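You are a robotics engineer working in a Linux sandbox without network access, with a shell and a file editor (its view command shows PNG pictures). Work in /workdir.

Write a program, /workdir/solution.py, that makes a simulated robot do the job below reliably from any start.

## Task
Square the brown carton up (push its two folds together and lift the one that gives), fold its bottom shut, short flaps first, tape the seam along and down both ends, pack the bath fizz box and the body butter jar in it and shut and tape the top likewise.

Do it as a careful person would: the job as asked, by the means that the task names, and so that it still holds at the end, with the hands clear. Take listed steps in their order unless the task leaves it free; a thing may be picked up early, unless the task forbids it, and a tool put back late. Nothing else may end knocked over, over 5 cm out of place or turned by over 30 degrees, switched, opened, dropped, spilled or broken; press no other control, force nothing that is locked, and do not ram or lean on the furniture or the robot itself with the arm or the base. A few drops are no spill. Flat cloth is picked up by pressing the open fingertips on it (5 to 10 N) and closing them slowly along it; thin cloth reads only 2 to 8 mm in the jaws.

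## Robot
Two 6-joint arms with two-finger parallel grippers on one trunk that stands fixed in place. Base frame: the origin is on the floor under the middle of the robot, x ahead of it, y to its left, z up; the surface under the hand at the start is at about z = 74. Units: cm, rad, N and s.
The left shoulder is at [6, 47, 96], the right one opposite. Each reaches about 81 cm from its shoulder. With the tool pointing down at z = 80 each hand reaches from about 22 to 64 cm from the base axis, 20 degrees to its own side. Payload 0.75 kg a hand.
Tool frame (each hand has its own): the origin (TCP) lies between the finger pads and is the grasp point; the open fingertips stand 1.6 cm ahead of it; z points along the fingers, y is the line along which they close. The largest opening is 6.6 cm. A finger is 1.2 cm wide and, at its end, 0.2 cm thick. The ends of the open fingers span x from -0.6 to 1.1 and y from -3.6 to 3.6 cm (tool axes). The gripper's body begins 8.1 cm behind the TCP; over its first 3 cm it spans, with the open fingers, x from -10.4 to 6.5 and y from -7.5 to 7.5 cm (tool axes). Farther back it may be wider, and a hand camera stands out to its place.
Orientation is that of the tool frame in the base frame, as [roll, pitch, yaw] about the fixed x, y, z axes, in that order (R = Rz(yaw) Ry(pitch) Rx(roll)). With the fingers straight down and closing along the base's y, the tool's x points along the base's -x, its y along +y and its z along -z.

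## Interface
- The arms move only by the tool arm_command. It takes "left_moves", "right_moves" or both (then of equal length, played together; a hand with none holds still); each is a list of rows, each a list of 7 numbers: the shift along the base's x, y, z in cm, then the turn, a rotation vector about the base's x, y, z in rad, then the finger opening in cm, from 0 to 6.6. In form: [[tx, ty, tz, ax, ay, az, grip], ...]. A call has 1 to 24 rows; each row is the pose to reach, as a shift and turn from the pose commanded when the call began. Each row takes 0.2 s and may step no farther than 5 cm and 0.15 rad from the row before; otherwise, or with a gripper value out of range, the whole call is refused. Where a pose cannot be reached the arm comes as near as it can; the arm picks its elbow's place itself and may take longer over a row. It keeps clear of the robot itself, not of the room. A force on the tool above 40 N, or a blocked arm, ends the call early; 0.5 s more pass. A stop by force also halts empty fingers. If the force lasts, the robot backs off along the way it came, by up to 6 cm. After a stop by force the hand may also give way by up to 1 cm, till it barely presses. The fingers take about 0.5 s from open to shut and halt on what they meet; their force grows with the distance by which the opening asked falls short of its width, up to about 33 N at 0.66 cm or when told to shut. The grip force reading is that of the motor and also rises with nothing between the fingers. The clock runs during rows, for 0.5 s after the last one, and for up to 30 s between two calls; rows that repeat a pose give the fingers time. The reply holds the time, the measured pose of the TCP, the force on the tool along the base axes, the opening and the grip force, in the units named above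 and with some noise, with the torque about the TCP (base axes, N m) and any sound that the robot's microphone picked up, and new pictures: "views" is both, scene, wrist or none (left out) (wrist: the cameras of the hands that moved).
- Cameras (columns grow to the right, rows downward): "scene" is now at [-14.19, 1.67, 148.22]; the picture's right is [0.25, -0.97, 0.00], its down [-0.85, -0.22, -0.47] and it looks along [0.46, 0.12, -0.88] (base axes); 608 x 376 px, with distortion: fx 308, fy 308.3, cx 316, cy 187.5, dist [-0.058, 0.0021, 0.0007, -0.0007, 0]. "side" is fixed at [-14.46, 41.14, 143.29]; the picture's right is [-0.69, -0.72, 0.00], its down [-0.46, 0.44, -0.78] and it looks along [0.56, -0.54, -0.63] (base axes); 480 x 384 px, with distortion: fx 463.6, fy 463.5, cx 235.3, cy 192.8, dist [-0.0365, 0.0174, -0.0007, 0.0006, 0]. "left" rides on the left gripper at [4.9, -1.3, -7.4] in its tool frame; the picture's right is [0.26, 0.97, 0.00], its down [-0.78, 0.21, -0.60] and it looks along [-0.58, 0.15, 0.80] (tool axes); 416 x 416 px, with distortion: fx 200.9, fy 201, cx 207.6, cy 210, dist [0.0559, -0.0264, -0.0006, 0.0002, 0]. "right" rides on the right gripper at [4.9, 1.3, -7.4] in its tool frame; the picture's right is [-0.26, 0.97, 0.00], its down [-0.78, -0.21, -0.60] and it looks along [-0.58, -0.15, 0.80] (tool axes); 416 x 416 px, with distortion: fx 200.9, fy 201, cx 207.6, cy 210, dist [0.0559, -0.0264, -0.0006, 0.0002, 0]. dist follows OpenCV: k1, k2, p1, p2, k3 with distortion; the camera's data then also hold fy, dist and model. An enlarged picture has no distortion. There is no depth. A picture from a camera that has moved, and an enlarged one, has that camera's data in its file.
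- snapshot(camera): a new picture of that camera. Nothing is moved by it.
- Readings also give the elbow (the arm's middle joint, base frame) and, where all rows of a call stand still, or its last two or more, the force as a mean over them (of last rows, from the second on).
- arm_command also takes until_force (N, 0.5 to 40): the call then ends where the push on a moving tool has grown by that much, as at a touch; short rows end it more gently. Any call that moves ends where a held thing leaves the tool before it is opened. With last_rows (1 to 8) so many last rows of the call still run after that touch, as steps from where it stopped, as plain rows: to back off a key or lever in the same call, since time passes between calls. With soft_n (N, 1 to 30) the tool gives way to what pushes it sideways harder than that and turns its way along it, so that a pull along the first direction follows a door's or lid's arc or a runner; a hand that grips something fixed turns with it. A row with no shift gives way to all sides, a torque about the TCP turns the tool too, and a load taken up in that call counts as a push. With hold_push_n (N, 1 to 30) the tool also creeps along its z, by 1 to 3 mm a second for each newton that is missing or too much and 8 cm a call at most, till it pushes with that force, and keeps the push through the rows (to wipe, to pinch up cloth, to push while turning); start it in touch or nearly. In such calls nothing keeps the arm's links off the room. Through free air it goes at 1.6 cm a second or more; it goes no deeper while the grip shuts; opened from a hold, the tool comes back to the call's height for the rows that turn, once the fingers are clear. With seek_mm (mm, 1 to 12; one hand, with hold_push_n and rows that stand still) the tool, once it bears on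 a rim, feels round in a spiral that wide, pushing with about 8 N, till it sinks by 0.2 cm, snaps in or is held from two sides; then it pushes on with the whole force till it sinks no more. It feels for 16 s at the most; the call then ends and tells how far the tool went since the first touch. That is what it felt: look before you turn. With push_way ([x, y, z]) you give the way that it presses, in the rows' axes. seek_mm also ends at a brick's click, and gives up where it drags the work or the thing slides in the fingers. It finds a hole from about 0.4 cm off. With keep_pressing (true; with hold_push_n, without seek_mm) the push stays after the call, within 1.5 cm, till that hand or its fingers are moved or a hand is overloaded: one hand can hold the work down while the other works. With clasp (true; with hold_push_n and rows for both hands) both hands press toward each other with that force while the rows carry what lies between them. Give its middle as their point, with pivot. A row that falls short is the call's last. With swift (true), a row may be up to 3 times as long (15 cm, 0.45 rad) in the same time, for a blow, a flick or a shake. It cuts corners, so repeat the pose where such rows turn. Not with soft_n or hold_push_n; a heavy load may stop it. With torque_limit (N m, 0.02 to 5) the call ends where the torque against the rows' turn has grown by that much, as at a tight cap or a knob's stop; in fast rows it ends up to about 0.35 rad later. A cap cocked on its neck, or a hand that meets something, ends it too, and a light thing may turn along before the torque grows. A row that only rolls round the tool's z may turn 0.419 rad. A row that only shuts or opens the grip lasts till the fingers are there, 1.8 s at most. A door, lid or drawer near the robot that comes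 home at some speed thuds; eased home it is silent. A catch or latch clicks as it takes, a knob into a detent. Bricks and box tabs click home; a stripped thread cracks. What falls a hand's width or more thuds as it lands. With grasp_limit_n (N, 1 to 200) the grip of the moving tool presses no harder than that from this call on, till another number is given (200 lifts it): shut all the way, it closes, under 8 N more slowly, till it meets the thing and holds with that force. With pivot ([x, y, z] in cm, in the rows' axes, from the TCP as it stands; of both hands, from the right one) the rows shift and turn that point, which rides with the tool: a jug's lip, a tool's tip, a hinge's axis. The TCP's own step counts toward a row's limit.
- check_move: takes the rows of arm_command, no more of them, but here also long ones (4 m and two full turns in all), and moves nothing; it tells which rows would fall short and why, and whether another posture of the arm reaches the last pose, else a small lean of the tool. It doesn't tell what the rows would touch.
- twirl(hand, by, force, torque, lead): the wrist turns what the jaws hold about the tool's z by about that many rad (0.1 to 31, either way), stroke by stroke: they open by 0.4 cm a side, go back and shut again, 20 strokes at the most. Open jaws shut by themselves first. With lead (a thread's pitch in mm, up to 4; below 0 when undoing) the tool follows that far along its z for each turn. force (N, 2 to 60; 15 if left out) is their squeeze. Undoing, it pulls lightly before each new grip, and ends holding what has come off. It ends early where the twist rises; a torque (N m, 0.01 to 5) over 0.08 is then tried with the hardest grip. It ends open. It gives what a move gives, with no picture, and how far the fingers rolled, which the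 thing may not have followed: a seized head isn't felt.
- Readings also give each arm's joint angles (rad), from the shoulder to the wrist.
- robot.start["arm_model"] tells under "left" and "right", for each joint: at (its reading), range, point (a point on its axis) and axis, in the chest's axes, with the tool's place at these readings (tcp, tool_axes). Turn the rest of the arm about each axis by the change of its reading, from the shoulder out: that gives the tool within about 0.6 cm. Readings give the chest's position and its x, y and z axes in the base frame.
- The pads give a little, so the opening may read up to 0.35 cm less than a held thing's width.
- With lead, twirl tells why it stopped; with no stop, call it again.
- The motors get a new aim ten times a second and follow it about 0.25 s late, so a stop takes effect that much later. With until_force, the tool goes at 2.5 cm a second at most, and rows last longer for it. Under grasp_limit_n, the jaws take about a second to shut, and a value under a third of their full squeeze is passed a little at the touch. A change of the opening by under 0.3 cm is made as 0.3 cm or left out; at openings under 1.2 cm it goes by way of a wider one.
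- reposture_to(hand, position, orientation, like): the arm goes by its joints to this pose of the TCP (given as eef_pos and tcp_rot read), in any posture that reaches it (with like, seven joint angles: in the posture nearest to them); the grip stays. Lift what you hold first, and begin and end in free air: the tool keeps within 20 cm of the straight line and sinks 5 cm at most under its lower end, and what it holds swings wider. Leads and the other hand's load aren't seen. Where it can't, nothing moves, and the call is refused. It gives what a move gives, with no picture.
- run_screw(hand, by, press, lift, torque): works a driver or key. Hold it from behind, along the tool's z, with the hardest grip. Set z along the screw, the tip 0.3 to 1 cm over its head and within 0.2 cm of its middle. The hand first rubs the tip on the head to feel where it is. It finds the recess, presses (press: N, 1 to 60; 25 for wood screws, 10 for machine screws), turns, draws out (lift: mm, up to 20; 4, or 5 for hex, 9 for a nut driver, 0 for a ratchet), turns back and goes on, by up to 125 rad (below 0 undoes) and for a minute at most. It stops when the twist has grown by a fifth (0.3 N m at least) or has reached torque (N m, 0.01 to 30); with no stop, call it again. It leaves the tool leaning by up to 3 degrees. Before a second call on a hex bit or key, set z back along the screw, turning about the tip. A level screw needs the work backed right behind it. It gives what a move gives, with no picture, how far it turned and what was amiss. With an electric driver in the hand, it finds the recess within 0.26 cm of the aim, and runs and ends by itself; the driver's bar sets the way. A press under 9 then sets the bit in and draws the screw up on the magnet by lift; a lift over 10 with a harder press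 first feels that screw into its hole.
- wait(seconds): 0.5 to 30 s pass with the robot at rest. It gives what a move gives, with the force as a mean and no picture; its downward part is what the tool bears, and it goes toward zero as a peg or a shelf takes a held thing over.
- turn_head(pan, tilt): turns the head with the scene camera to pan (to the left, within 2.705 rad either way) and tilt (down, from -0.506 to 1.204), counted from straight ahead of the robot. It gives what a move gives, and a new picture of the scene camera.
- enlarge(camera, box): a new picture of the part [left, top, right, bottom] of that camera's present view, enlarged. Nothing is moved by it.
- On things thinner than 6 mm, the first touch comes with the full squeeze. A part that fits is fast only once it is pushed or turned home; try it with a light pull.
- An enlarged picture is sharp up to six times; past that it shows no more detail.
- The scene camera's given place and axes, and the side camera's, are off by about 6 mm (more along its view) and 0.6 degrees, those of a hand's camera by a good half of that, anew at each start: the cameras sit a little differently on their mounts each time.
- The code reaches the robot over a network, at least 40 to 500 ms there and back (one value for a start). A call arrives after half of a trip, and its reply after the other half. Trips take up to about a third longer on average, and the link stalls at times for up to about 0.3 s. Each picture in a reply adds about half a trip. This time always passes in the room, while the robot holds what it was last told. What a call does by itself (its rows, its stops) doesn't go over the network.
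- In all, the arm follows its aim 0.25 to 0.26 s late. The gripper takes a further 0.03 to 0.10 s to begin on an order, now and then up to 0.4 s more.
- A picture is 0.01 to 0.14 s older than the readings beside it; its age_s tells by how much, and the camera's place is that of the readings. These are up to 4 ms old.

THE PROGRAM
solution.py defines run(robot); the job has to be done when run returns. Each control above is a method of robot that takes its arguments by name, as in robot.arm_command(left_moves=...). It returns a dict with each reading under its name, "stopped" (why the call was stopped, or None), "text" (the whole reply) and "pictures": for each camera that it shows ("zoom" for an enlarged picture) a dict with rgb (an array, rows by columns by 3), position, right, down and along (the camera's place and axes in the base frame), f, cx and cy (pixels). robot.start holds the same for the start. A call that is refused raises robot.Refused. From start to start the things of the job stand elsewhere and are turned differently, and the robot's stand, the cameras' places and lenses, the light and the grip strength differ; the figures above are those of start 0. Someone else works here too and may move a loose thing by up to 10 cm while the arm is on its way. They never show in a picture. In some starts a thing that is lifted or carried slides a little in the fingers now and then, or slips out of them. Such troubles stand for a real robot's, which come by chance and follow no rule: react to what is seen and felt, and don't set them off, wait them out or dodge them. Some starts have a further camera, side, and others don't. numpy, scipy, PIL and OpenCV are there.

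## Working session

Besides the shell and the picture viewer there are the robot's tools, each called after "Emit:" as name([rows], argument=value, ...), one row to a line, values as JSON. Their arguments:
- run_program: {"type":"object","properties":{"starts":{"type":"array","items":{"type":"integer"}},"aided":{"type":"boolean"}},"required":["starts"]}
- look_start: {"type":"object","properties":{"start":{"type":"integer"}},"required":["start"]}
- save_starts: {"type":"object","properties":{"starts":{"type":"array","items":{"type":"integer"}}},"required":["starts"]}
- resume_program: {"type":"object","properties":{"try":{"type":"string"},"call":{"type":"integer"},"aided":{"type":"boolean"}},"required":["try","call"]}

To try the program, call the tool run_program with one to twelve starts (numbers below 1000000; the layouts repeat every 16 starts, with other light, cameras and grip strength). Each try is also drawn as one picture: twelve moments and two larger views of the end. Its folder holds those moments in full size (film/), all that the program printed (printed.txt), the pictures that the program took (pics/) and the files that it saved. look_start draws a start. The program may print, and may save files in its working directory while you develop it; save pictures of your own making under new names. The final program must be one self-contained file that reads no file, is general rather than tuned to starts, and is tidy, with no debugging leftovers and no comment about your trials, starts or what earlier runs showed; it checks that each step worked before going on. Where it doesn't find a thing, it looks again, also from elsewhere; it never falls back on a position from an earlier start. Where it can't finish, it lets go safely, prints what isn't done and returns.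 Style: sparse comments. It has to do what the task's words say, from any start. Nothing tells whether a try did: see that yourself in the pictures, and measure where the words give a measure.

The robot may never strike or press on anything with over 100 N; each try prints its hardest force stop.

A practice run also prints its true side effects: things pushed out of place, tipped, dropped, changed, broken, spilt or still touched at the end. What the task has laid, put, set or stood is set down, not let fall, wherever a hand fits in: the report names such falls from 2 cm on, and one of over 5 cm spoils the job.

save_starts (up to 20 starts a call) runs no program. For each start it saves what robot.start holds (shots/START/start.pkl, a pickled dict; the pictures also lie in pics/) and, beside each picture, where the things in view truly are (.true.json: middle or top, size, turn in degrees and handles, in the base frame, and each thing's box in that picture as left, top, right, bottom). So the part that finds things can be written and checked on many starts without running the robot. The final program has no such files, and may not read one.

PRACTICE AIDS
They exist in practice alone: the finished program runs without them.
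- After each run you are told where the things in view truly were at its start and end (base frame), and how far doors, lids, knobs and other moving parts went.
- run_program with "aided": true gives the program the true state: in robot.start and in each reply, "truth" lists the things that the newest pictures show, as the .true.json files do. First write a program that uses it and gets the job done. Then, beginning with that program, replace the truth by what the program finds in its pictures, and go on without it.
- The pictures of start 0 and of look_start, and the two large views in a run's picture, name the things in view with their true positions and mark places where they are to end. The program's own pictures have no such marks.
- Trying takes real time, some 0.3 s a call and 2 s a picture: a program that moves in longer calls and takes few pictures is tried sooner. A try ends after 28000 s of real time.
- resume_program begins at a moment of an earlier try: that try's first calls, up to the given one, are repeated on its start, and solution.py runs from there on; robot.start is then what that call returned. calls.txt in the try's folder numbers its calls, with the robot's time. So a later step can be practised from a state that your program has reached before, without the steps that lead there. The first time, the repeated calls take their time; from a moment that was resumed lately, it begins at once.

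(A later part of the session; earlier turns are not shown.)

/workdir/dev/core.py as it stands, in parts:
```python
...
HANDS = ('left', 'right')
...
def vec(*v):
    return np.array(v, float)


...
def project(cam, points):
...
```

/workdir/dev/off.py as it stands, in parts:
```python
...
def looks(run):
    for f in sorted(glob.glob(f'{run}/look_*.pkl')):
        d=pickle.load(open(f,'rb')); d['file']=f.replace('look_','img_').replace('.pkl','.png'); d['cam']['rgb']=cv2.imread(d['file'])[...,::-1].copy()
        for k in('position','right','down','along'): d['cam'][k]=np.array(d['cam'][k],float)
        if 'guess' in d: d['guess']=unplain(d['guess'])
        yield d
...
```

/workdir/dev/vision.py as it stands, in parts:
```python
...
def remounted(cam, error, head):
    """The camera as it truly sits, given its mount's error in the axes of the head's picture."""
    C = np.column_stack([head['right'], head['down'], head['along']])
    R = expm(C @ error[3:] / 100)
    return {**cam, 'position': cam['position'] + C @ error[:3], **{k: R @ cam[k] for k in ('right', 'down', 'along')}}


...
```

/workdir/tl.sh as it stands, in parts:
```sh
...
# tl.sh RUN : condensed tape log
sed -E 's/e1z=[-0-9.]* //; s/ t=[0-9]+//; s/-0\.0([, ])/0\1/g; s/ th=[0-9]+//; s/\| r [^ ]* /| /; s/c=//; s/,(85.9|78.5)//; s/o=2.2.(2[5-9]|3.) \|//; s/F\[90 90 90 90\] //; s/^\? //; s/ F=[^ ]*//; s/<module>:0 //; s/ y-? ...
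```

```bash
cd /workdir && cat dev/hooks.py; cat dev/stub.py; cat dev/mock.py; cat res.py st.sh mv.py
```

```text
import json, pickle, os, sys, re, traceback
np.set_printoptions(precision=2, suppress=True, linewidth=160)
MOCK='mock' in os.getcwd()
def log(*a):
    with open('log.txt','a') as f: print(*a, file=f)
def truth(g): return {t['name']:t for t in g.read.get('truth') or []}
def fmt(v,d=1): return ','.join(f'{x:.{d}f}' for x in v)
WALLS=('front','right','back','left')
def parts_model(c,R,th,fl):
    d=vec(np.cos(th),0,np.sin(th)); n=vec(-np.sin(th),0,np.cos(th)); out={}
    for w,mid,inw,h in(('front',-7.525*d,Z,4.3),('back',7.525*d,-Z,4.3),('right',10.5*X,n,3.9),('left',-10.5*X,-n,3.9)):
        m=mid-0.175*inw
        out['brown carton'+('' if w=='front' else f' {w} wall'),'centre']=m
        for e,s in(('top',1),('bottom',-1)):
            f=np.radians(fl.get((w,e),0)); p=m+s*h*Y
            out[f'brown carton {w} {e} flap','pivot']=p; out[f'brown carton {w} {e} flap','centre']=p+3.8*(s*Y*np.cos(f)+inw*np.sin(f))
    return {k:c+R@v for k,v in out.items()}
class CT: pass
def carton_truth(T):
    fl={(w,e):T[f'brown carton {w} {e} flap']['now'] for w in WALLS for e in('top','bottom') if f'brown carton {w} {e} flap' in T}
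    ths=[T[f'brown carton {w} wall']['now'] if w!='back' else 180-T['brown carton back wall']['now'] for w in WALLS[1:] if f'brown carton {w} wall' in T]
    best=None
    for th in ([np.mean(ths)] if ths else range(0,136,1)):
        M=parts_model(np.zeros(3),np.eye(3),np.radians(th),fl); K=[k for k in M if k[0] in T and k[1] in T[k[0]]]
        if len(K)<3: return None
        A=np.array([M[k] for k in K]); B=np.array([T[k[0]][k[1]] for k in K]); a,b=A.mean(0),B.mean(0)
        r,e=Rot.align_vectors(B-b,A-a)
        if best is None or e<best[0]: best=(e,th,r.as_matrix(),b-r.as_matrix()@a)
    t=CT(); t.err,t.th,t.R,t.c=best; t.fl=fl; return t
def true_carton(T):
    t=carton_truth(T)
    if t is None: return None
    top=t.R[:,1]; mid=vec(t.c[0],t.c[1],TABLE)
    if abs(top[2])<0.7: return Carton(mid,bearing(top),LYING,90-t.th)
    U=t.R[:,0]*np.sign(t.R[0,0]); V=np.cross(Z,U); e='top' if top[2]>0 else 'bottom'
    short=t.R@vec(np.cos(np.radians(t.th)),0,np.sin(np.radians(t.th))); s=np.sign(short@V)
    order=(('back','front') if s>0 else ('front','back'))+(('right','left') if t.R[0,0]>0 else ('left','right'))
    return Carton(mid,bearing(U),TOP_UP if top[2]>0 else BOTTOM_UP,wrap(bearing(short*s)-bearing(V)),tuple(t.fl.get((w,e),np.nan) for w in order))
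def gun_truth(T,R0):
    from scipy.optimize import least_squares
    t=T.get('red tape gun')
    if not t: return None
    c,o=vec(*t['centre']),vec(*t['handles'][0])
    def res(w):
        R=expm(w)@R0; dy=(np.arctan2(R[1,0],R[0,0])-np.radians(t['yaw'])+np.pi)%(2*np.pi)-np.pi
        return np.r_[(R@vec(9.34,1.70,0)-(c-o))/0.05, dy*np.hypot(*R[:2,0])/0.006, (np.arccos(np.clip(R[2,2],-1,1))-np.radians(t['tilt']))/0.006, w/0.2]
    R=expm(least_squares(res,np.zeros(3)).x)@R0
    return (o+c-R@vec(9.34,1.70,0))/2, R
JOB=[None]
def caller():
    f=sys._getframe(2); names=[]
    while f:
        if f.f_code.co_name not in('move','path','both','fly','go','shift','run','swing','<lambda>','park','logged','look','gauge','view','carry','place','rolls','on_wall','on_top','look_flat','look_for','look_for_gun','stance') and f.f_locals.get('self') is not None and not names:
            if isinstance(f.f_locals['self'],Job): return f'{f.f_code.co_name}:{f.f_lineno-getattr(Job,f.f_code.co_name,f).__code__.co_firstlineno if hasattr(Job,f.f_code.co_name) else 0}'
        f=f.f_back
    return '?'
def cstate(g,tag='',hands=HANDS):
    T=truth(g); t=carton_truth(T); out=f"{tag} t={g.read['clock']:.0f} "; job=JOB[0]; c=None
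    if t:
        c=true_carton(T); out+=f"c={fmt(t.c)} y{c.yaw:.0f} th={t.th:.0f} "
        tilt=np.degrees(np.arcsin(np.clip(t.R[2,1],-1,1)))
        if c.roll==LYING: out+=f"e1z={t.R[2,0]:.2f} "
        else: out+='F['+' '.join('-' if np.isnan(f) else f'{f:.0f}' for f in c.flaps)+'] '
        if 1.5<abs(tilt)<88.5: out+=f'pitch={tilt:.0f} '
    for h in hands:
        p=g.tip(h)
        if c and c.roll!=LYING: p=(p-c.at(0,0,0))@np.column_stack([c.U,c.V,Z])
        out+=f"| {h[0]} {fmt(p)} e={fmt(g.lag(h))} F={fmt(g.force(h),0)} "
        if g.arm[h].grip==0 and g.opening(h)>0.15: out+=f'o={g.opening(h):.1f}/{g.read[h+"_gripper_force"]:.0f} '
    if job and g.arm['right'].load and g.opening('right')>1 and g.arm['right'].grip==0:
        m=gun_truth(T,g.rot('right')@job.held[1])
        if m and c:
            F=np.column_stack([c.U,c.V,Z]); est=g.pos('right')+g.rot('right')@(job.held[0]+job.held[1]@ROLLER); r=m[0]+m[1]@ROLLER
            out+=f"| roller {fmt((r-c.at(0,0,0))@F)} d={fmt((r-est)@F)} lean={np.degrees(np.arctan2(m[1][:,0]@c.U,-m[1][2,0])):.0f} T={vec(*g.read['right_ft_torque'])@c.V:.2f} f={fmt(g.force('right')@F,0)} "
    if 'pack' in tag:
        for n in('bath fizz box','body butter jar'):
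            if n in T and c: out+=f"| {n[-3:]} {fmt((vec(*T[n]['centre'])-c.at(0,0,0))@np.column_stack([c.U,c.V,Z]))} t{T[n]['tilt']} "
    log(out+(' STOP '+g.read['stopped'][11:90] if g.read['stopped'] else '')+''.join(' SHORT '+str(v)[:110] for k,v in g.read.items() if 'out of reach' in k)+''.join(f' {k}={v}' for k,v in g.read.items() if k=='heard'))
    with open('truth.jsonl','a') as fo: fo.write(json.dumps({'tag':tag,'t':g.read['clock'],'truth':g.read.get('truth'),'aim':{h:[g.arm[h].p.tolist(),g.arm[h].R.tolist()] for h in HANDS},'sent':{h:[v.tolist() for v in g.arm[h].sent] for h in HANDS},'r':{k:v for k,v in g.read.items() if k not in('pictures','truth','arm_model','text')}})+'\n')
_move=Rig.move
def logged(self,paths,*a,**k):
    ok=_move(self,paths,*a,**k); cstate(self,caller(),tuple(paths)); return ok
Rig.move=logged
def plain(o):
    if isinstance(o,dict) and set(o)<={'box','jar'}: return {k:plain(v) for k,v in o.items()}
    if isinstance(o,(Carton,Flat,Good)): return ('@'+type(o).__name__,dict(o.__dict__))
    return o
def unplain(o):
    if isinstance(o,dict) and set(o)<={'box','jar'}: return {k:unplain(v) for k,v in o.items()}
    if isinstance(o,tuple) and len(o)==2 and isinstance(o[0],str) and o[0][:1]=='@': return globals()[o[0][1:]](**o[1])
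    return o
def record(g,kind,cam,**more):
    n=len([f for f in os.listdir('.') if f.startswith('look_')])
    cv2.imwrite(f'img_{n:03d}.png',cam['rgb'][...,::-1],[cv2.IMWRITE_PNG_COMPRESSION,1])
    pickle.dump({'kind':kind,'tag':caller(),'cam':{k:v for k,v in cam.items() if k!='rgb'},'truth':truth(g),'read':{k:v for k,v in g.read.items() if k not in('pictures','truth','arm_model','text')},**{k:plain(v) for k,v in more.items()}},open(f'look_{n:03d}.pkl','wb'))
def save_ck(job,name):
    g=job.rig; g.take(g.robot.wait(seconds=0.5))
    pickle.dump({'arm':{h:dict(g.arm[h].__dict__) for h in HANDS},'cams':g.cams,'read':g.read,'job':{k:plain(v) for k,v in job.__dict__.items() if k not in('rig','eyes')},'eyes':{k:plain(v) for k,v in job.eyes.__dict__.items() if k not in('rig','last')}},open(f'ck_{name}.pkl','wb'))
    log(f"CK {name} {g.read['clock']}")
def load_ck(robot,path):
    d=pickle.load(open(path,'rb')); g=Rig.__new__(Rig); g.robot=robot; g.read=robot.start if 'left_eef_pos' in robot.start and not MOCK else d['read']; g.cams=d['cams']; g.arm={}; g.heard=''
    for h in HANDS:
        g.arm[h]=Arm.__new__(Arm); g.arm[h].__dict__.update(d['arm'][h])
        if isinstance(g.arm[h].load,np.ndarray): g.arm[h].load=None
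        if MOCK: robot.q[h]=g.arm[h].q; robot.cmd[h]=g.arm[h].sent
    job=Job.__new__(Job); job.rig=g; job.eyes=Eyes(g); job.__dict__.update({k:unplain(v) for k,v in d['job'].items()}); job.eyes.__dict__.update({k:unplain(v) for k,v in d['eyes'].items()})
    return job
def watch(name,err):
    f=getattr(Eyes,name)
    def g(self,*a,**k):
        self.rig.note=(name,a); r=f(self,*a,**k)
        try: e=err(self.rig,truth(self.rig),r,*a) if r is not None and truth(self.rig) else ''
        except Exception as x: e='?'
        log(f'SEE {name} {caller()} {"NONE" if r is None else r if isinstance(r,(bool,np.bool_)) else fmt(np.r_[r.mid[:2],r.yaw,r.skew,r.flaps],0) if isinstance(r,Carton) else ""} err {e} m={fmt(LASTM[0],2)}'); return r
    setattr(Eyes,name,g)
LASTM=[()]
if not MOCK:
    _match=Picture.match
    def match(self,m): LASTM[0]=_match(self,m); return LASTM[0]
    Picture.match=match
    _shot=Eyes.shot
    def shot(self,reply,name):
        cam=_shot(self,reply,name); n=getattr(self.rig,'note',('?',())); record(self.rig,n[0],cam,name=name,args=[plain(a) for a in n[1]],head={k:v for k,v in (self.head or {}).items() if k!='rgb'},error=self.error,table=self.table); return cam
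    Eyes.shot=shot
    def e_carton(g,T,r,*a):
        t=true_carton(T); return fmt(np.r_[(r.mid-t.mid)[:2],r.yaw-t.yaw,abs(r.skew)-abs(t.skew)])+' F'+fmt(np.subtract(r.flaps,t.flaps),0)+('' if t.roll==r.roll else ' WRONG ROLL')
    def e_flat(g,T,r,*a): t=carton_truth(T); return fmt(np.r_[(r.mid-t.c)[:2],wrap(r.yaw-bearing(t.R[:,0]))])
    def e_gun(g,T,r,*a): o,R=gun_truth(T,r[1]); return fmt(np.r_[r[0]-o,wrap(bearing(r[1][:,0])-bearing(R[:,0]))])
    def e_held(g,T,r,p,Q):
        o,R=gun_truth(T,Q@r[1]); V=unit(-R[:,2]*(1,1,0)); return fmt((p+Q@(r[0]+r[1]@ROLLER)-o-R@ROLLER)@np.column_stack([np.cross(V,Z),V,Z]))+' grip '+fmt(-r[1].T@r[0]-HELD_AT)+' rot '+fmt(np.degrees(logm(TIPPED.T@r[1])),0)
    def e_good(g,T,r,n,*a): t=T[{'box':'bath fizz box','jar':'body butter jar'}[n]]; return fmt(np.r_[r.top[:2]-t['centre'][:2],r.top[2]-t['foot_top_z'][1]])
    for n,e in(('carton',e_carton),('stance',e_carton),('flat',e_flat),('gun',e_gun),('held_gun',e_held),('good',e_good),('close_up',e_good),('gun_stays',lambda *a:''),('taped',lambda *a:''),('packed',e_good)): watch(n,e)
_retreat=Job.retreat
def retreat(self,*hands):
    e=sys.exc_info()[1]
    if e: log('RETRY',traceback.format_exc()[-500:]); print(f"retry t={self.rig.read['clock']:.0f}",traceback.extract_tb(e.__traceback__)[1].name,str(e)[:70])
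    _retreat(self,*hands)
Job.retreat=retreat
def run(robot):
    job=load_ck(robot,CK) if CK else Job(robot); JOB[0]=job
    for i,(_,step,hands) in enumerate(job.steps()):
        if i<=STAGE or i>LAST: continue
        log(f'== {i} {step.__name__}')
        try: job.persist(step,hands)
        except Exception as e:
            log('FAILED',traceback.format_exc()[-900:]); print('FAILED in',i,step.__name__,repr(e)[:150])
            if MOCK: raise
            return
        save_ck(job,str(i))
    print('done')
if MOCK:
    _drag=Job.drag
    def drag(self,flat,goal,angle):
        _drag(self,flat,goal,angle); self.eyes.moved=(goal,flat.yaw+angle)
    Job.drag=drag
    Job.squeeze=lambda self,hands,across,first,last,pinch:(self.both(hands((first+last)/2)),(first+last)/2)[1]
    _lift=Job.lift_fold; Job.lift_fold=lambda self,*a:(_lift(self,*a),self.both({h:tip_at(a[0].mid+SIDE[h]*17.2*Y+(0.3 if h=="left" else 7)*Z,inward(h,0,20),0) for h in HANDS}),True)[2]


import os
JIT=(lambda v:(vec(v[0],v[1],0),v[2]))([float(x) for x in os.environ.get('JIT','0,0,0').split(',')])
class Eyes:
    def __init__(self,rig): self.rig=rig; self.was=None; self.asked=set()
    def calibrate(self): self.start=truth(self.rig); self.moved=None
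    def flat(self,guess=None):
        t=self.start['brown carton']; return Flat(*self.moved) if self.moved else Flat(vec(*t['centre'][:2],TABLE)+7.5*heading(t['yaw']),t['yaw'])
    def carton(self,guess,loose=None):
        new=guess.roll!=self.was; self.was=guess.roll
        if 'make_room' in caller() and guess.mid[0]<36:
            self.k=getattr(self,'k',0)+1
            if self.k>1: guess=replace(guess,mid=guess.mid+min(4,37-guess.mid[0])*guess.U)
        return replace(guess,skew=0,mid=guess.mid+JIT[0]*new,yaw=guess.yaw+JIT[1]*new)
    def gun(self,guess=None): t=self.start['red tape gun']; return vec(*t['handles'][0]),turn(Z,t['yaw'])
    def gun_stays(self,gun): return True
    def held_gun(self,p,R): return -TIPPED@HELD_AT,TIPPED
    def good(self,name,guess=None):
        t=self.start[{'box':'bath fizz box','jar':'body butter jar'}[name]]; return Good(vec(*t['centre'][:2],t['foot_top_z'][1]),t['yaw'],t['size'][2])
    def close_up(self,name,good): return self.good(name)
    def packed(self,name,c):
        r=name in self.asked; self.asked.add(name)
        return Good(c.at(-3.2,-2.2,-2.6),c.yaw,5) if r else None
    def stance(self,*g):
        self.n=getattr(self,'n',0)+1; c=JOB[0].carton
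        return self.carton(replace(c,roll=BOTTOM_UP) if c.roll==TOP_UP else c)
    def taped(self,c): return JOB[0].carton.roll!=TOP_UP or c.roll==TOP_UP
"""Dry run: python3 dev/mock.py START  (ideal arms, static truth)."""
import warnings; warnings.simplefilter("ignore")
import sys,os,pickle,json,copy,runpy,numpy as np
sys.path.insert(0,'/workdir/dev'); os.chdir('/workdir')
from core import *
from lay import L
class Mock:
    class Refused(Exception): pass
    def __init__(s,n):
        s.start=pickle.load(open(f'/workdir/shots/{n%16}/start.pkl','rb'))
        T=dict(L[n%16]); T.setdefault('red tape gun',{'name':'red tape gun','centre':[41,-43,76.9],'yaw':10,'tilt':0,'handles':[[32.1,-46.3,76.9]]})
        s.start['truth']=list(T.values()); s.r={k:v for k,v in s.start.items() if k not in('pictures','arm_model')}; s.r['stopped']=None; s.r['heard']='rip'; s.r['text']=''
        s.arm={h:Arm(s.start,h) for h in HANDS}; s.q={h:np.array(s.start[h+'_joint angles'])[s.arm[h].used] for h in HANDS}
        s.cmd={h:s.arm[h].fk(s.q[h])[:2] for h in HANDS}; s.trace=[]; s.calls=0
    def put(s,h,p,R,like=None):
        a=s.arm[h]; q=a.nearest(p,R,s.q[h] if like is None else like)
        if q is None: print('MOCK miss',h,p); q=s.q[h]
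        if like is None and np.abs(q-s.q[h]).max()>0.45: print('MOCK jump',h,np.round(p),np.round(q,2),np.round(s.q[h],2))
        s.q[h]=q; s.r[h+'_eef_pos']=list(p); s.r[h+'_tcp_rot']=list(Rot.from_matrix(R).as_euler('xyz')); s.r[h+'_joint angles']=list(np.insert(q,2,0))
    def reply(s,dt=0.5,pics=()):
        s.r['clock']+=dt; s.calls+=1; r=dict(s.r); r['pictures']={k:s.start['pictures'].get(k,s.start['pictures']['scene']) for k in pics}; return r
    def arm_command(s,left_moves=None,right_moves=None,**o):
        M={h:m for h,m in(('left',left_moves),('right',right_moves)) if m}; n=len(next(iter(M.values())))
        for i in range(n):
            for h,m in M.items():
                p,R=s.cmd[h]; s.put(h,p+m[i][:3],expm(m[i][3:6])@R); s.r[h+'_opening']=max(m[i][6],2.2 if h=='right' else 4.8); s.r[h+'_gripper_force']=20
            s.trace.append((s.calls,dict(s.q),{h:s.r[h+'_opening'] for h in HANDS}))
        for h,m in M.items(): p,R=s.cmd[h]; s.cmd[h]=(p+m[-1][:3],expm(m[-1][3:6])@R)
        return s.reply(0.2*n+0.7)
    def reposture_to(s,hand,position,orientation,like=None):
        R=Rot.from_euler('xyz',orientation).as_matrix(); s.put(hand,np.array(position),R,np.delete(like,2)); s.cmd[hand]=(np.array(position),R); return s.reply(2)
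    def snapshot(s,camera): return s.reply(.2,[camera])
    def enlarge(s,camera,box): return s.reply(.2,['zoom'])
    def turn_head(s,pan,tilt): return s.reply(1,['scene'])
    def wait(s,seconds): return s.reply(seconds)
if __name__=='__main__':
    n=int(sys.argv[1]); m=Mock(n); d=f'/tmp/mock_start{n}'; os.makedirs(d,exist_ok=True); os.chdir(d); os.system('rm -f *')
    try: runpy.run_path('/workdir/solution.py')['run'](m)
    finally:
        print('calls',m.calls,'clock',round(m.r['clock']))
        for h in HANDS:
            Q=np.array([t[1][h] for t in m.trace]); print(h,'qmin',Q.min(0).round(2),'qmax',Q.max(0).round(2))
        for h in HANDS:
            c=sorted({(t[0],round(abs(t[1][h][4]),1)) for t in m.trace if abs(t[1][h][4])<0.27}); c and print(h,'near singular',dict(c[::-1]))
        pickle.dump(m.trace,open('trace.pkl','wb'))
#!/usr/bin/env python3
"""res.py FILES LAST [RUN STAGE] : builds solution.py, prints the call number to resume from"""
import sys,re,os,glob
src=''.join(open(f'/workdir/dev/{n}.py').read() for n in sys.argv[1].split(','))+f'\nLAST={sys.argv[2]}\n'
if len(sys.argv)>3:
    run=sys.argv[3]; d=f'/workdir/runs/{run}'
    t=float(re.search(rf'CK {sys.argv[4]} (\S+)',open(d+'/log.txt').read()).group(1))
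    L=[l.split() for l in open(d+'/calls.txt') if l[0].isdigit()]
    k=min((l for l in L if 'wait' in l),key=lambda l:abs(float(l[1])-t)); print('resume',run,'call',k)
    src+=f"\nCK={d+'/ck_'+sys.argv[4]+'.pkl'!r}\nSTAGE={sys.argv[4]}\n"
else: src+="\nCK=None\nSTAGE=-1\n"
open('/workdir/solution.py','w').write(src)
#!/bin/bash
# st.sh RUN FROM TO [N] [WIDTH] : condensed log of the stages
awk "/^== $2 /,/^== $3 /" runs/$1/log.txt | grep -vE '^  |Traceback|^$|^RETRY|^retreat|^CK' | sed -E 's/e1z=\S+ //; s/ t=[0-9]+//; s/-0\.0([, ])/0\1/g; s/([ ,=-])0\./\1./g; s/^([a-z]{4})[a-z_]*:/\1:/; s/the force on the tool passed its limit//; s/<run_path>.//; s/ m=.*//; s/,(85.9|78.5) / /; s/ th=(89|90|91)//' | head -${4:-60} | cut -c1-${5:-150}
#!/usr/bin/env python3
"""mv.py RUN.. : where the standing carton moved"""
import sys,re,glob
for d in sys.argv[1:]:
  for f in sorted(glob.glob(f'/workdir/runs/{d}*/log.txt')):
    out=[]; last=None; st=0
    for l in open(f):
        if l.startswith('== '): st=int(l.split()[1])
        m=re.match(r'(\S+) t=\d+ c=([-\d.]+),([-\d.]+),\S+ y(\S+) th=(\S+)',l)
        if not m or st<2: continue
        c=[float(x) for x in m.groups()[1:]]
        if st in(2,9): last=c; continue
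        if last and (abs(c[0]-last[0])+abs(c[1]-last[1])>0.7 or abs(c[2]-last[2])>2.5):
            out.append(f"{st}.{m.group(1)[:4]+m.group(1)[m.group(1).rfind('_' if '_' in m.group(1) else ':'):]} {c[0]-last[0]:.1f},{c[1]-last[1]:.1f},{c[2]-last[2]:.0f}>{c[0]:.0f}"); last=c
    print(f.split('/')[3],' | '.join(out))
```

```bash
cd /workdir && ls runs | tail -16 && ./mv.py 069 && for d in runs/069_*; do echo $d; cat $d/printed.txt | cut -c1-150; done
```

```text
067_start26
067_start28
068_start16
068_start19
068_start21
068_start22
068_start26
068_start28
069_start18
069_start20
069_start22
069_start23
069_start24
069_start27
069_start29
069_start30
069_start18 4.fold_flaps:10 0.6,0.4,-4>33 | 5.fold_flap:10 0.5,1.5,6>33 | 5.fold_flap:12 0.2,0.4,4>34 | 5.fold_flap:18 -0.4,-0.9,-1>33 | 7.tape:57 -0.6,-0.6,-2>32 | 7.tape:60 -4.1,2.5,7>28 | 7.tape:68 0.2,-0.5,2>29
069_start20 3.spla:13 -0.3,-0.6,0>32 | 4.fold_flaps:8 -0.9,0.4,1>31 | 4.fold_flaps:10 0.8,0.5,-6>32 | 5.fold_flap:12 0.2,0.9,1>32 | 5.fold_flap:18 -0.5,-0.5,3>31 | 6.fold_flap:4 -0.1,-0.5,3>31 | 7.tape:68 0.2,-0.6,1>32 | 7.tape:70 0.2,0.6,1>32 | 10.spla:13 -0.4,-0.7,0>38 | 15.fold_flaps:8 -0.7,0.0,1>37
069_start22 3.spla:13 -0.1,-0.6,1>32 | 4.fold_flaps:8 -0.8,-0.1,3>32 | 4.fold_flaps:10 1.2,0.0,-3>33 | 5.fold_flap:10 0.0,0.7,3>33 | 5.fold_flap:12 0.2,0.6,3>33 | 5.fold_flap:18 -0.5,-0.6,1>32 | 7.tape:62 -0.1,-0.9,1>32 | 7.tape:70 0.3,0.4,1>33 | 11.pick:8 1.6,-1.1,8>39 | 11.retr:-764 0.5,-1.9,2>40 | 11.retr:-763 0.2,-1.4,0>40
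069_start23 
069_start24 3.spla:13 0.1,0.1,-4>32 | 4.fold_flaps:10 0.9,0.6,-7>33 | 4.fold_flaps:11 0.3,-0.5,1>33 | 5.fold_flap:10 0.6,0.2,-2>34 | 5.fold_flap:12 0.5,1.3,7>34 | 5.fold_flap:13 -0.2,2.2,10>34 | 5.fold_flap:10 -0.2,1.1,7>34 | 5.fold_flap:12 -0.3,0.3,3>34 | 5.fold_flap:13 -0.9,1.2,9>33
069_start27 4.fold_flaps:8 -0.4,-0.3,-1>32 | 4.fold_flaps:10 1.0,0.5,-4>33 | 5.fold_flap:12 0.2,0.9,3>33 | 5.fold_flap:18 -0.5,-0.4,1>32 | 7.tape:68 1.8,-1.0,3>34 | 7.tape:68 0.6,-0.2,0>35 | 7.tape:68 0.8,-0.2,0>36 | 7.tape:68 0.8,-0.1,0>36 | 7.tape:62 -0.3,-0.9,0>36 | 7.tape:70 0.3,0.5,1>36 | 15.fold_flaps:10 0.5,0.2,-1>37
069_start29 4.fold_flaps:10 0.3,0.9,-6>31 | 5.fold_flap:10 -0.2,0.9,-1>31 | 5.fold_flap:12 0.3,0.3,3>31 | 5.fold_flap:18 -0.4,-0.4,1>31 | 6.fold_flap:4 -0.2,-1.4,8>31 | 7.tape:68 0.4,-0.4,1>31 | 7.tape:70 0.1,0.7,0>31 | 12.pack:19 -1.5,0.6,-2>38 | 15.fold_flaps:11 1.5,-0.7,0>40 | 16.fold_flap:10 0.2,0.3,-3>40 | 16.fold_flap:13 0.6,0.3,3>40 | 16.fold_flap:18 -0.3,1.1,-2>40
069_start30 3.spla:13 -0.2,-0.4,-3>31 | 4.fold_flaps:10 0.7,0.8,-6>32 | 5.fold_flap:12 0.4,0.9,1>32 | 6.fold_flap:4 -0.6,-1.6,8>32 | 11.pack:19 -0.6,-0.1,0>38 | 12.pick:14 -0.7,-0.6,-3>38 | 12.rele:2 0.5,0.8,0>38 | 16.fold_flap:10 0.1,0.4,-3>38 | 17.fold_flap:4 -0.1,-0.3,4>38
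runs/069_start18
retry t=364 tape the strip of tape is not whole
retry t=516 turn_over stopped in row 3 (right hand): the force on the tool passed its limit 
retry t=560 turn_over stopped in row 6 (left hand): the force on the tool passed its limit a
retry t=612 turn_over stopped in row 4 (right hand): the force on the tool passed its limit 
FAILED in 9 turn_over Stopped('stopped in row 6 (left hand): the force on the tool passed its limit at 58 N (the readings are from after the stop); th
runs/069_start20
done
runs/069_start22
retry t=457 pack_box the box is not to be seen
retry t=485 pack_box the left hand cannot reach [ 39. -12.  85.]
retry t=488 pack_box the left hand cannot reach [38. -6. 97.]
FAILED in 11 pack_box Trouble('the left hand cannot reach [38. -6. 97.]')
runs/069_start23
retry t=77 square_up stopped in row 3 (left hand): the force on the tool passed its limit a
retry t=115 square_up stopped in row 3 (left hand): the force on the tool passed its limit a
retry t=148 square_up stopped in row 3 (left hand): the force on the tool passed its limit a
FAILED in 1 square_up Stopped('stopped in row 3 (left hand): the force on the tool passed its limit at 62 N (the readings are from after the stop); th
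runs/069_start24
retry t=197 stand_up the carton does not stand square in its place
retry t=319 fold_right_flap the right flap is not down
retry t=343 fold_right_flap the right flap is not down
retry t=351 fold_right_flap the right hand cannot reach [ 40.  -3. 104.]
FAILED in 5 fold_right_flap Trouble('the right hand cannot reach [ 40.  -3. 104.]')
runs/069_start27
retry t=302 tape stopped in row 5 (right hand): the held thing left the tool; the comma
retry t=426 tape the strip of tape is not whole
done
runs/069_start29
retry t=597 fold_right_flap stopped in row 7 (left hand): the force on the tool passed its limit a
retry t=604 fold_right_flap the right hand cannot reach [48. -6. 95.]
retry t=609 fold_right_flap the right hand cannot reach [47. -7. 96.]
FAILED in 16 fold_right_flap Trouble('the right hand cannot reach [47. -7. 96.]')
runs/069_start30
done
```

```bash
cd /workdir && d=$(ls runs | grep '069.*29'); ./st.sh $d 15 99 70 170
```

```text
== 15 fold_short_flaps
SEE carton fold_short_flaps:2 38,-5,-22,0,-48,-47,2,-1 err .0,.1,.8,-2.5 F1,-0,1,-1
fold:3 c=38.3,-4.8 y-23 th=88 F[-49 -47 1 0] | l -10.3,3.3,14.2 e=-.2,.1,-.2 F=0,-0,4 | r 13.5,-3.7,10.7 e=.2,-.1,-.2 F=-12,-6,-2 
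SEE carton fold_short_flaps:4 38,-5,-23,0,-48,-47,2,-1 err .1,.1,.4,-2.5 F1,-0,1,-1
fold:5 c=38.3,-4.8 y-23 th=88 F[-49 -47 1 0] | l -10.1,-.2,1.6 e=0,0,-.2 F=0,-0,4 | r 13.1,0,5.6 e=-.1,.1,-.2 F=-14,-9,0 
fold:6 c=38.3,-4.8 y-23 th=88 F[-49 -47 1 0] | l -10.1,-.3,1.3 e=-.1,-.1,-.4 F=4,-9,-4 | r 13.3,-.1,5.6 e=.1,0,-.2 F=-1,-1,-3 
fold:7 c=38.3,-4.8 y-23 th=88 F[-49 -47 1 0] | l -8.0,-.2,1.3 e=.0,-.1,-.1 F=-6,11,1 
fold:8 c=38.0,-4.7 y-23 th=88 F[-49 -47 75 0] | r 8.9,.7,-.9 e=.1,.3,.7 F=-16,-10,8 
fold:9 c=38.0,-4.7 y-23 th=88 F[-49 -47 75 0] | l -8.5,.1,7.4 e=.0,0,.1 F=0,0,-7 
fold:10 c=38.1,-4.8 y-23 th=88 F[-49 -47 75 86] | l -2.0,2.1,2.0 e=-.5,-.6,.3 F=-1,-5,7 
fold:11 c=39.6,-5.7 y-24 th=88 F[-49 -47 86 108] | l .1,2.5,-1.1 e=-.1,-.5,.6 F=-11,13,8 
fold:12 c=39.7,-5.7 y-24 th=88 F[-49 -47 86 109] | r 10.1,-6.7,9.0 e=.0,.0,.2 F=16,8,-2 
fold:13 c=39.7,-5.7 y-24 th=88 F[-49 -47 86 109] | r 6.1,-15.8,11.7 e=.1,.1,.8 F=11,3,-1 
SEE carton fold_short_flaps:14 40,-6,-23,0,-50,-48,93,109 err .1,.1,.4,-2.5 F-1,-0,7,0
== 16 fold_right_flap
SEE carton fold_right_flap:2 40,-6,-23,0,-50,-48,93,109 err .2,.2,.3,-2.5 F-1,-1,7,0
fold:4 c=39.7,-5.7 y-24 th=88 F[-49 -47 86 109] | r 7.5,-16.4,10.4 e=.0,-.1,0 F=2,2,4 
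fold:5 c=39.7,-5.7 y-24 th=88 F[-49 -47 86 109] | r 7.4,-14.9,7.2 e=-.1,0,.1 F=3,-0,4 
fold:6 c=39.7,-5.7 y-24 th=88 F[-49 -47 86 109] | r 7.5,-14.9,7.0 e=0,-.1,-.2 F=-4,-2,3 
fold:7 c=39.7,-5.7 y-24 th=88 F[-49 -47 86 109] | r 7.7,-11.5,4.1 e=.2,0,-.1 F=-9,-5,4 
fold:8 c=39.7,-5.7 y-24 th=88 F[-49 -47 86 109] | r 7.9,-11.6,4.1 e=.4,-.1,-.2 F=1,-1,3 o=3.2/0 
fold:10 c=39.8,-5.4 y-27 th=88 F[-49 35 88 110] | r 9.4,-3.9,5.2 e=1.3,-1.1,.6 F=-5,-15,6 o=1.0/5 
fold:12 c=40.0,-5.3 y-26 th=88 F[-49 40 88 110] | r 7.6,-2.5,4.5 e=.1,-.3,.1 F=14,11,1 
fold:13 c=40.4,-5.1 y-24 th=88 F[-51 75 89 110] | r 6.8,-1.3,2.3 e=-.1,.6,.7 F=2,6,11 
fold:15 c=40.3,-5.1 y-24 th=88 F[-51 86 90 110] | r 6.8,-1.2,1.5 e=-.1,.6,.7 F=3,8,10 
SEE carton fold_right_flap:16 40,-5,-24,0,-52,85,90,90 err .1,.1,.6,-2.4 F-1,-1,0,-20
fold:18 c=40.1,-4.0,78.9 y-26 th=88 F[-49 90 90 109] pitch=87 | l -.1,2.1,-.8 e=0,0,0 F=3,-4,1  STOP row 7 (left hand):  at 40 N (the readings
Stopped: stopped in row 7 (left hand):  at 40 N (the readings are from after the stop); the commanded pose is now the measured one
SEE carton fold_right_flap:2 41,-4,-27,0,-52,43,90,90 err .6,.1,-.3,-2.4 F-3,-1,2,-18
Trouble: the right hand cannot reach [48. -6. 95.]
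SEE carton fold_right_flap:2 41,-4,-27,0,-52,37,90,90 err .5,.1,-.4,-2.4 F-3,-5,2,-18
Trouble: the right hand cannot reach [47. -7. 96.]
SEE carton fold_right_flap:2 41,-4,-27,0,-52,37,90,90 err .4,.1,-.5,-2.4 F-3,-5,2,-18
FAILED ion.py", line 872, in both
Trouble: the right hand cannot reach [47. -7. 96.]
```

```bash
cd /workdir && cat lk.py mont.py; grep -h 'SEE close_up' runs/06[5-9]*/log.txt | cut -c1-70 | awk '{print $5}' | tr '\n' ' '; echo; cat dev/off.py; ls runs/069_start29 | head -20; ls runs/069_start29 | wc -l
```

```text
#!/usr/bin/env python3
"""lk.py RUN [pattern] : list the recorded looks"""
import sys,glob,pickle,re
for f in sorted(glob.glob(f'/workdir/runs/{sys.argv[1]}/look_*.pkl')):
    d=pickle.load(open(f,'rb')); s=f"{f[-7:-4]}:{d['kind']}/{d['tag']}@{d['read']['clock']:.0f}"
    if len(sys.argv)<3 or re.search(sys.argv[2],s): print(s,end='  ')
print()
import sys
from PIL import Image, ImageDraw
def mont(files, out, cols=2, scale=1.0):
    ims=[Image.open(f).convert('RGB') for f in files]
    ims=[i.resize((int(i.width*scale),int(i.height*scale)),Image.LANCZOS) for i in ims]
    w=max(i.width for i in ims); h=max(i.height for i in ims)
    W=Image.new('RGB',(w*cols,h*((len(ims)+cols-1)//cols)))
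    for j,im in enumerate(ims):
        ImageDraw.Draw(im).text((3,3),files[j].split('/')[-1][:-4],fill=(255,255,0))
        W.paste(im,((j%cols)*w,(j//cols)*h))
    W.save(out)
if __name__=='__main__':
    mont(sys.argv[4:], sys.argv[1], int(sys.argv[2]), float(sys.argv[3]))
0.2,-0.6,0.2 -1.1,0.5,-0.6 -0.0,0.6,0.2 0.4,0.1,-0.0 0.0,0.3,0.1 0.4,-0.5,-0.3 -0.1,0.8,0.4 -0.2,-0.5,-0.2 -0.3,-0.2,0.0 0.1,-0.1,-0.4 -0.2,1.2,-0.0 1.3,-0.9,0.3 0.3,-0.3,-0.3 0.1,0.9,-0.4 -0.0,0.2,0.1 0.4,-0.5,-0.3 -0.1,0.8,0.5 -0.1,-0.4,-0.2 0.0,0.9,-0.2 1.1,0.2,0.0 err -0.9,1.2,-0.2 -0.2,0.2,0.4 -0.1,0.1,-0.0 0.1,-0.4,0.1 1.0,0.5,-0.2 -0.4,0.4,0.8 0.1,-0.1,0.0 
"""offline helpers"""
import sys,pickle,glob,os,time,warnings,numpy as np
warnings.simplefilter('ignore'); os.chdir('/workdir'); sys.path.insert(0,'/workdir')
exec(''.join(open(f'/workdir/dev/{n}.py').read() for n in('core','things','vision')))
h=open('/workdir/dev/hooks.py').read(); exec(h[h.index("WALLS=("):h.index("JOB=[None]")]); exec(h[h.index("def unplain"):h.index("def record")])
np.set_printoptions(precision=2,suppress=True,linewidth=200)
def looks(run):
    for f in sorted(glob.glob(f'{run}/look_*.pkl')):
        d=pickle.load(open(f,'rb')); d['file']=f.replace('look_','img_').replace('.pkl','.png'); d['cam']['rgb']=cv2.imread(d['file'])[...,::-1].copy()
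        for k in('position','right','down','along'): d['cam'][k]=np.array(d['cam'][k],float)
        if 'guess' in d: d['guess']=unplain(d['guess'])
        yield d
RUNS=[r for r in sorted(glob.glob('runs/*')) if os.path.exists(r+'/look_003.pkl') and 'pan' in pickle.load(open(r+'/look_000.pkl','rb'))]
RUNS=list({r.split('_')[1]:r for r in RUNS}.values())
calls.txt
ck_0.pkl
ck_1.pkl
ck_10.pkl
ck_11.pkl
ck_12.pkl
ck_13.pkl
ck_14.pkl
ck_15.pkl
ck_2.pkl
ck_3.pkl
ck_4.pkl
ck_5.pkl
ck_6.pkl
ck_7.pkl
ck_8.pkl
ck_9.pkl
film
film.png
img_000.png
186
```

```bash
cd /workdir && ./lk.py 069_start29 'fold|splay' && cat > dev/tips.py <<'E'
exec(open('/workdir/dev/off.py').read())
run=sys.argv[1]; ims=[]
L={int(d['file'][-7:-4]):d for d in looks('runs/'+run)}
for n in map(int,sys.argv[2:]):
    d=L[n]; cam=remounted(d['cam'],d['error'],{k:np.array(v) for k,v in d['head'].items()}) if d['name']!='left' else d['cam']
    im=d['cam']['rgb'].copy(); r=d['read']
    for h in HANDS:
        p=vec(*r[h+'_eef_pos']); R=Rot.from_euler('xyz',r[h+'_tcp_rot']).as_matrix(); o=r[h+'_opening']
        for s in(-1,1):
            pts=project(cam,[p+R@vec(x,s*(o/2+0.1),z) for x,z in((-.6,1.6),(.6,1.6))])
            cv2.line(im,*[tuple(int(v) for v in q) for q in pts],(255,0,255),1)
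    ims.append(cv2.resize(im,(600,600)))
W=np.hstack(ims) if len(ims)<4 else np.vstack([np.hstack(ims[:2]),np.hstack(ims[2:4])])
cv2.imwrite('/tmp/tips.png',W[...,::-1])
E
```

```text
015:flat/lift_fold:15@51  025:carton/splay:2@184  026:carton/splay:10@189  027:carton/splay:16@202  028:carton/fold_short_flaps:2@205  029:carton/fold_short_flaps:4@209  030:carton/fold_short_flaps:14@231  031:carton/fold_right_flap:2@234  032:carton/fold_right_flap:16@251  033:carton/fold_left_flap:2@258  034:carton/fold_left_flap:6@268  054:carton/splay:2@456  055:carton/splay:10@460  056:carton/splay:16@473  072:carton/splay:2@547  073:carton/fold_short_flaps:2@549  074:carton/fold_short_flaps:4@553  075:carton/fold_short_flaps:14@575  076:carton/fold_right_flap:2@577  077:carton/fold_right_flap:16@594  078:carton/fold_right_flap:2@604  079:carton/fold_right_flap:2@609  080:carton/fold_right_flap:2@614  
```

```bash
cd /workdir && python3 dev/tips.py 069_start29 55 74 75 77
```

```text
(no output)
```

View /tmp/tips.png

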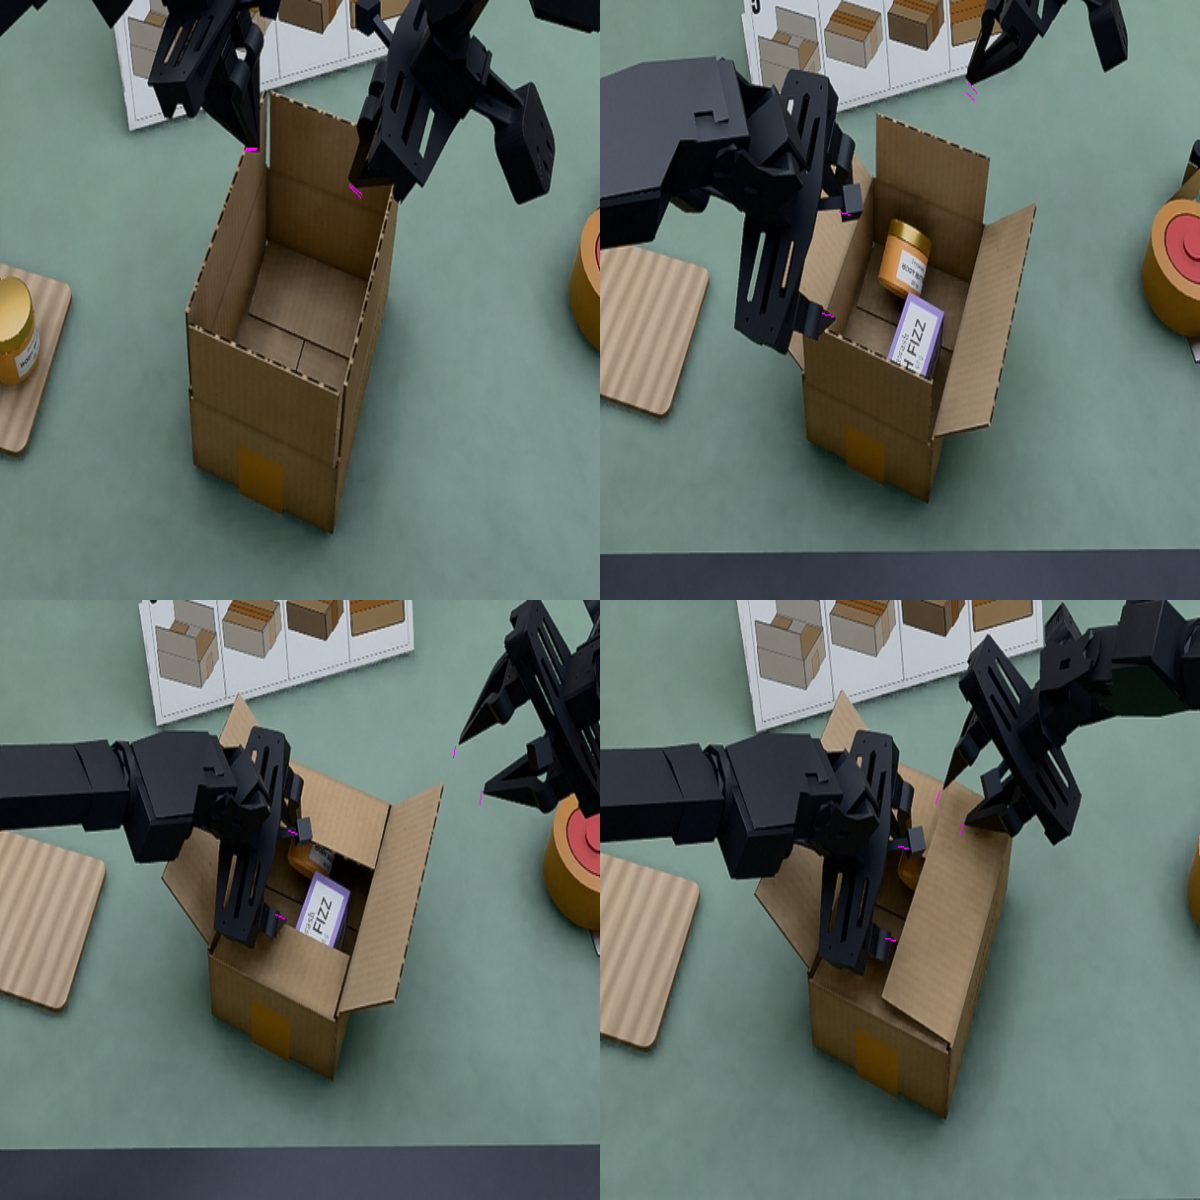

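```bash
cd /workdir && for d in runs/06[89]_*; do echo $(basename $d); grep -E '^fold_right_flap:(10|13) ' $d/log.txt | sed -E 's/^fold_right_flap//; s/ t=[0-9]+//; s/,(85.9|78.5) / /; s/ th=[0-9]+//' | cut -c1-120 | head -4; done
```

```text
068_start16
:10 c=33.2,-5.3 y-16 F[-52 32 95 106] | r 7.6,-4.6,5.0 e=0.2,-0.1,0.3 F=-8,-12,3 o=1.1/5 
:13 c=33.4,-4.7 y-12 F[-51 67 96 107] | r 7.2,-2.7,3.3 e=0.1,0.3,1.7 F=-2,-2,21 
:10 c=37.7,-4.5 y-17 F[-50 36 93 106] | r 7.5,-4.1,5.1 e=0.1,0.0,0.5 F=-14,-13,5 o=1.0/6 
:13 c=37.9,-4.2 y-15 F[-50 81 93 105] | r 7.6,-1.9,2.5 e=0.4,0.1,0.9 F=4,4,10 
068_start19
:10 c=32.8,-6.2 y-18 F[-44 32 90 99] | r 7.1,-4.2,5.0 e=0.0,-0.1,0.4 F=-12,-15,1 o=1.0/5 
:13 c=32.8,-6.3 y-18 F[-44 87 90 99] | r 7.3,-1.3,2.2 e=0.3,0.1,0.6 F=6,2,10 
:10 c=40.4,-4.6 y-22 F[-45 33 89 101] | r 6.9,-4.0,4.9 e=-0.1,0.2,0.3 F=-17,-17,4 o=1.0/6 
:13 c=40.8,-4.4 y-20 F[-45 82 89 101] | r 7.3,-1.8,2.4 e=0.5,0.1,0.8 F=6,4,11 
068_start21
:10 c=31.7,-6.3 y-19 F[-50 30 89 102] | r 7.9,-4.1,5.1 e=0.2,0.0,0.4 F=-5,-11,4 o=0.9/6 
:13 c=32.2,-6.0,86.0 y-16 F[-51 67 94 106] | r 7.3,-1.8,3.3 e=0.2,0.6,1.7 F=-1,-1,22 
:10 c=39.2,-5.7 y-21 F[-51 31 89 101] | r 8.5,-4.0,5.2 e=0.6,-0.3,0.6 F=-9,-13,5 o=0.8/5 
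:13 c=39.4,-5.6 y-18 F[-52 80 91 102] | r 7.6,-1.5,2.2 e=0.2,0.4,0.6 F=4,3,9 
068_start22
:10 c=32.5,-5.7 y-9 F[-51 33 90 106] | r 7.4,-5.0,5.0 e=0.2,-0.0,0.3 F=-9,-13,3 o=1.2/5 
:13 c=32.8,-4.8,86.0 y-4 F[-51 53 93 108] | r 7.2,-3.5,4.2 e=0.3,0.4,2.6 F=-2,-5,27 
068_start26
:10 c=32.8,-4.9 y-14 F[-48 32 94 102] | r 7.6,-4.6,5.1 e=0.3,-0.2,0.4 F=-8,-12,4 o=1.0/6 
:13 c=32.9,-4.5 y-12 F[-48 81 93 101] | r 7.0,-2.1,2.3 e=0.0,0.4,0.7 F=2,3,12 
:10 c=37.9,-3.4 y-17 F[-49 36 95 104] | r 7.8,-4.1,5.1 e=0.3,-0.2,0.4 F=-12,-15,3 o=1.0/6 
:13 c=38.1,-3.1 y-15 F[-49 81 95 103] | r 7.4,-1.7,2.4 e=0.3,0.2,0.8 F=2,2,10 
068_start28
:10 c=32.2,-4.9 y-18 F[-50 34 94 103] | r 8.0,-4.4,5.0 e=0.3,-0.0,0.4 F=-8,-14,3 o=1.1/6 
:13 c=32.6,-4.4 y-15 F[-50 65 95 104] | r 7.4,-2.4,3.2 e=0.3,0.4,1.6 F=-3,-0,21 
:10 c=38.0,-3.8 y-21 F[-49 39 93 102] | r 8.3,-3.9,4.6 e=0.5,-0.5,-0.0 F=-12,-19,4 o=1.3/6 
:13 c=38.3,-3.5 y-19 F[-49 87 93 102] | r 7.1,-1.0,1.7 e=-0.0,0.5,0.1 F=2,4,8 
069_start18
:10 c=33.3,-3.8 y-12 F[-51 24 90 103] | r 6.5,-6.1,5.2 e=-0.3,0.3,0.6 F=-9,-11,5 o=0.9/5 
:13 c=33.5,-3.5 y-8 F[-51 53 92 103] | r 6.9,-3.8,4.2 e=0.3,0.6,2.5 F=-3,-2,23 
069_start20
:10 c=31.7,-5.2 y-19 F[-48 30 90 100] | r 7.9,-4.2,4.9 e=0.2,-0.0,0.3 F=-8,-13,4 o=0.9/6 
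:13 c=32.1,-4.9,86.0 y-15 F[-53 63 94 104] | r 7.4,-1.9,3.7 e=0.4,0.4,2.0 F=-3,-5,22 
:10 c=36.7,-5.8 y-20 F[-49 31 85 95] | r 8.3,-4.0,5.3 e=0.5,-0.3,0.7 F=-10,-14,6 o=0.8/6 
:13 c=37.0,-5.7 y-19 F[-49 80 89 95] | r 7.6,-1.3,2.3 e=0.3,0.2,0.7 F=2,2,9 
069_start22
:10 c=32.8,-5.6 y-10 F[-52 32 89 105] | r 7.4,-5.1,5.1 e=0.2,-0.0,0.5 F=-11,-12,4 o=1.1/5 
:13 c=33.1,-4.9,86.0 y-8 F[-52 60 95 109] | r 7.2,-2.9,4.0 e=0.2,0.5,2.3 F=-2,-3,24 
069_start23
069_start24
:10 c=33.9,-5.8 y-27 F[-51 32 87 112] | r 7.8,-3.9,5.1 e=0.4,-0.3,0.4 F=-8,-14,2 o=0.9/7 
:13 c=34.2,-2.3 y-10 F[-51 -11 52 107] | r 7.1,-6.7,1.6 e=0.3,0.0,0.0 F=2,3,8 
:10 c=34.0,-1.2 y-3 F[-51 7 51 106] | r 7.1,-6.6,5.2 e=0.4,-0.4,0.5 F=-15,-22,-0 o=0.5/5 
:13 c=32.8,0.3 y9 F[-51 -9 45 104] | r 7.5,-6.9,2.5 e=0.4,-0.1,0.9 F=1,-4,12 
069_start27
:10 c=32.7,-6.2 y-20 F[-49 35 91 106] | r 8.0,-4.3,5.1 e=0.4,-0.3,0.4 F=-7,-12,4 o=1.1/5 
:13 c=32.9,-5.6 y-16 F[-50 68 94 107] | r 7.1,-2.1,3.2 e=0.0,0.5,1.6 F=-2,1,20 
:10 c=37.1,-4.2,78.6 y-22 F[-52 36 93 105] | r 8.1,-4.0,5.1 e=0.5,-0.4,0.5 F=-9,-14,4 o=1.2/6 
:13 c=37.3,-4.2,78.6 y-21 F[-53 86 92 105] | r 7.1,-1.0,2.0 e=-0.0,0.4,0.4 F=2,3,9 
069_start29
:10 c=31.1,-6.0 y-25 F[-49 32 87 99] | r 8.5,-4.3,5.1 e=0.4,-0.2,0.5 F=-6,-10,7 o=1.0/6 
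:13 c=31.6,-5.5,86.0 y-21 F[-49 61 87 99] | r 7.5,-2.1,3.3 e=0.0,0.6,1.6 F=-3,-1,22 
:10 c=39.8,-5.4 y-27 F[-49 35 88 110] | r 9.4,-3.9,5.2 e=1.3,-1.1,0.6 F=-5,-15,6 o=1.0/5 
:13 c=40.4,-5.1 y-24 F[-51 75 89 110] | r 6.8,-1.3,2.3 e=-0.1,0.6,0.7 F=2,6,11 
069_start30
:10 c=32.0,-5.4 y-28 F[-48 32 93 105] | r 8.2,-4.1,5.2 e=0.3,0.0,0.5 F=-6,-13,5 o=0.9/6 
:13 c=32.4,-5.1 y-25 F[-48 66 94 106] | r 7.4,-1.9,3.0 e=0.1,0.5,1.4 F=-2,-1,17 
:10 c=38.2,-6.6 y-27 F[-49 32 91 102] | r 9.1,-4.1,5.5 e=1.0,-0.7,0.9 F=-7,-13,5 o=0.8/6 
:13 c=38.4,-6.4 y-26 F[-49 79 91 102] | r 7.2,-1.3,2.1 e=-0.2,0.5,0.5 F=2,4,10 
```

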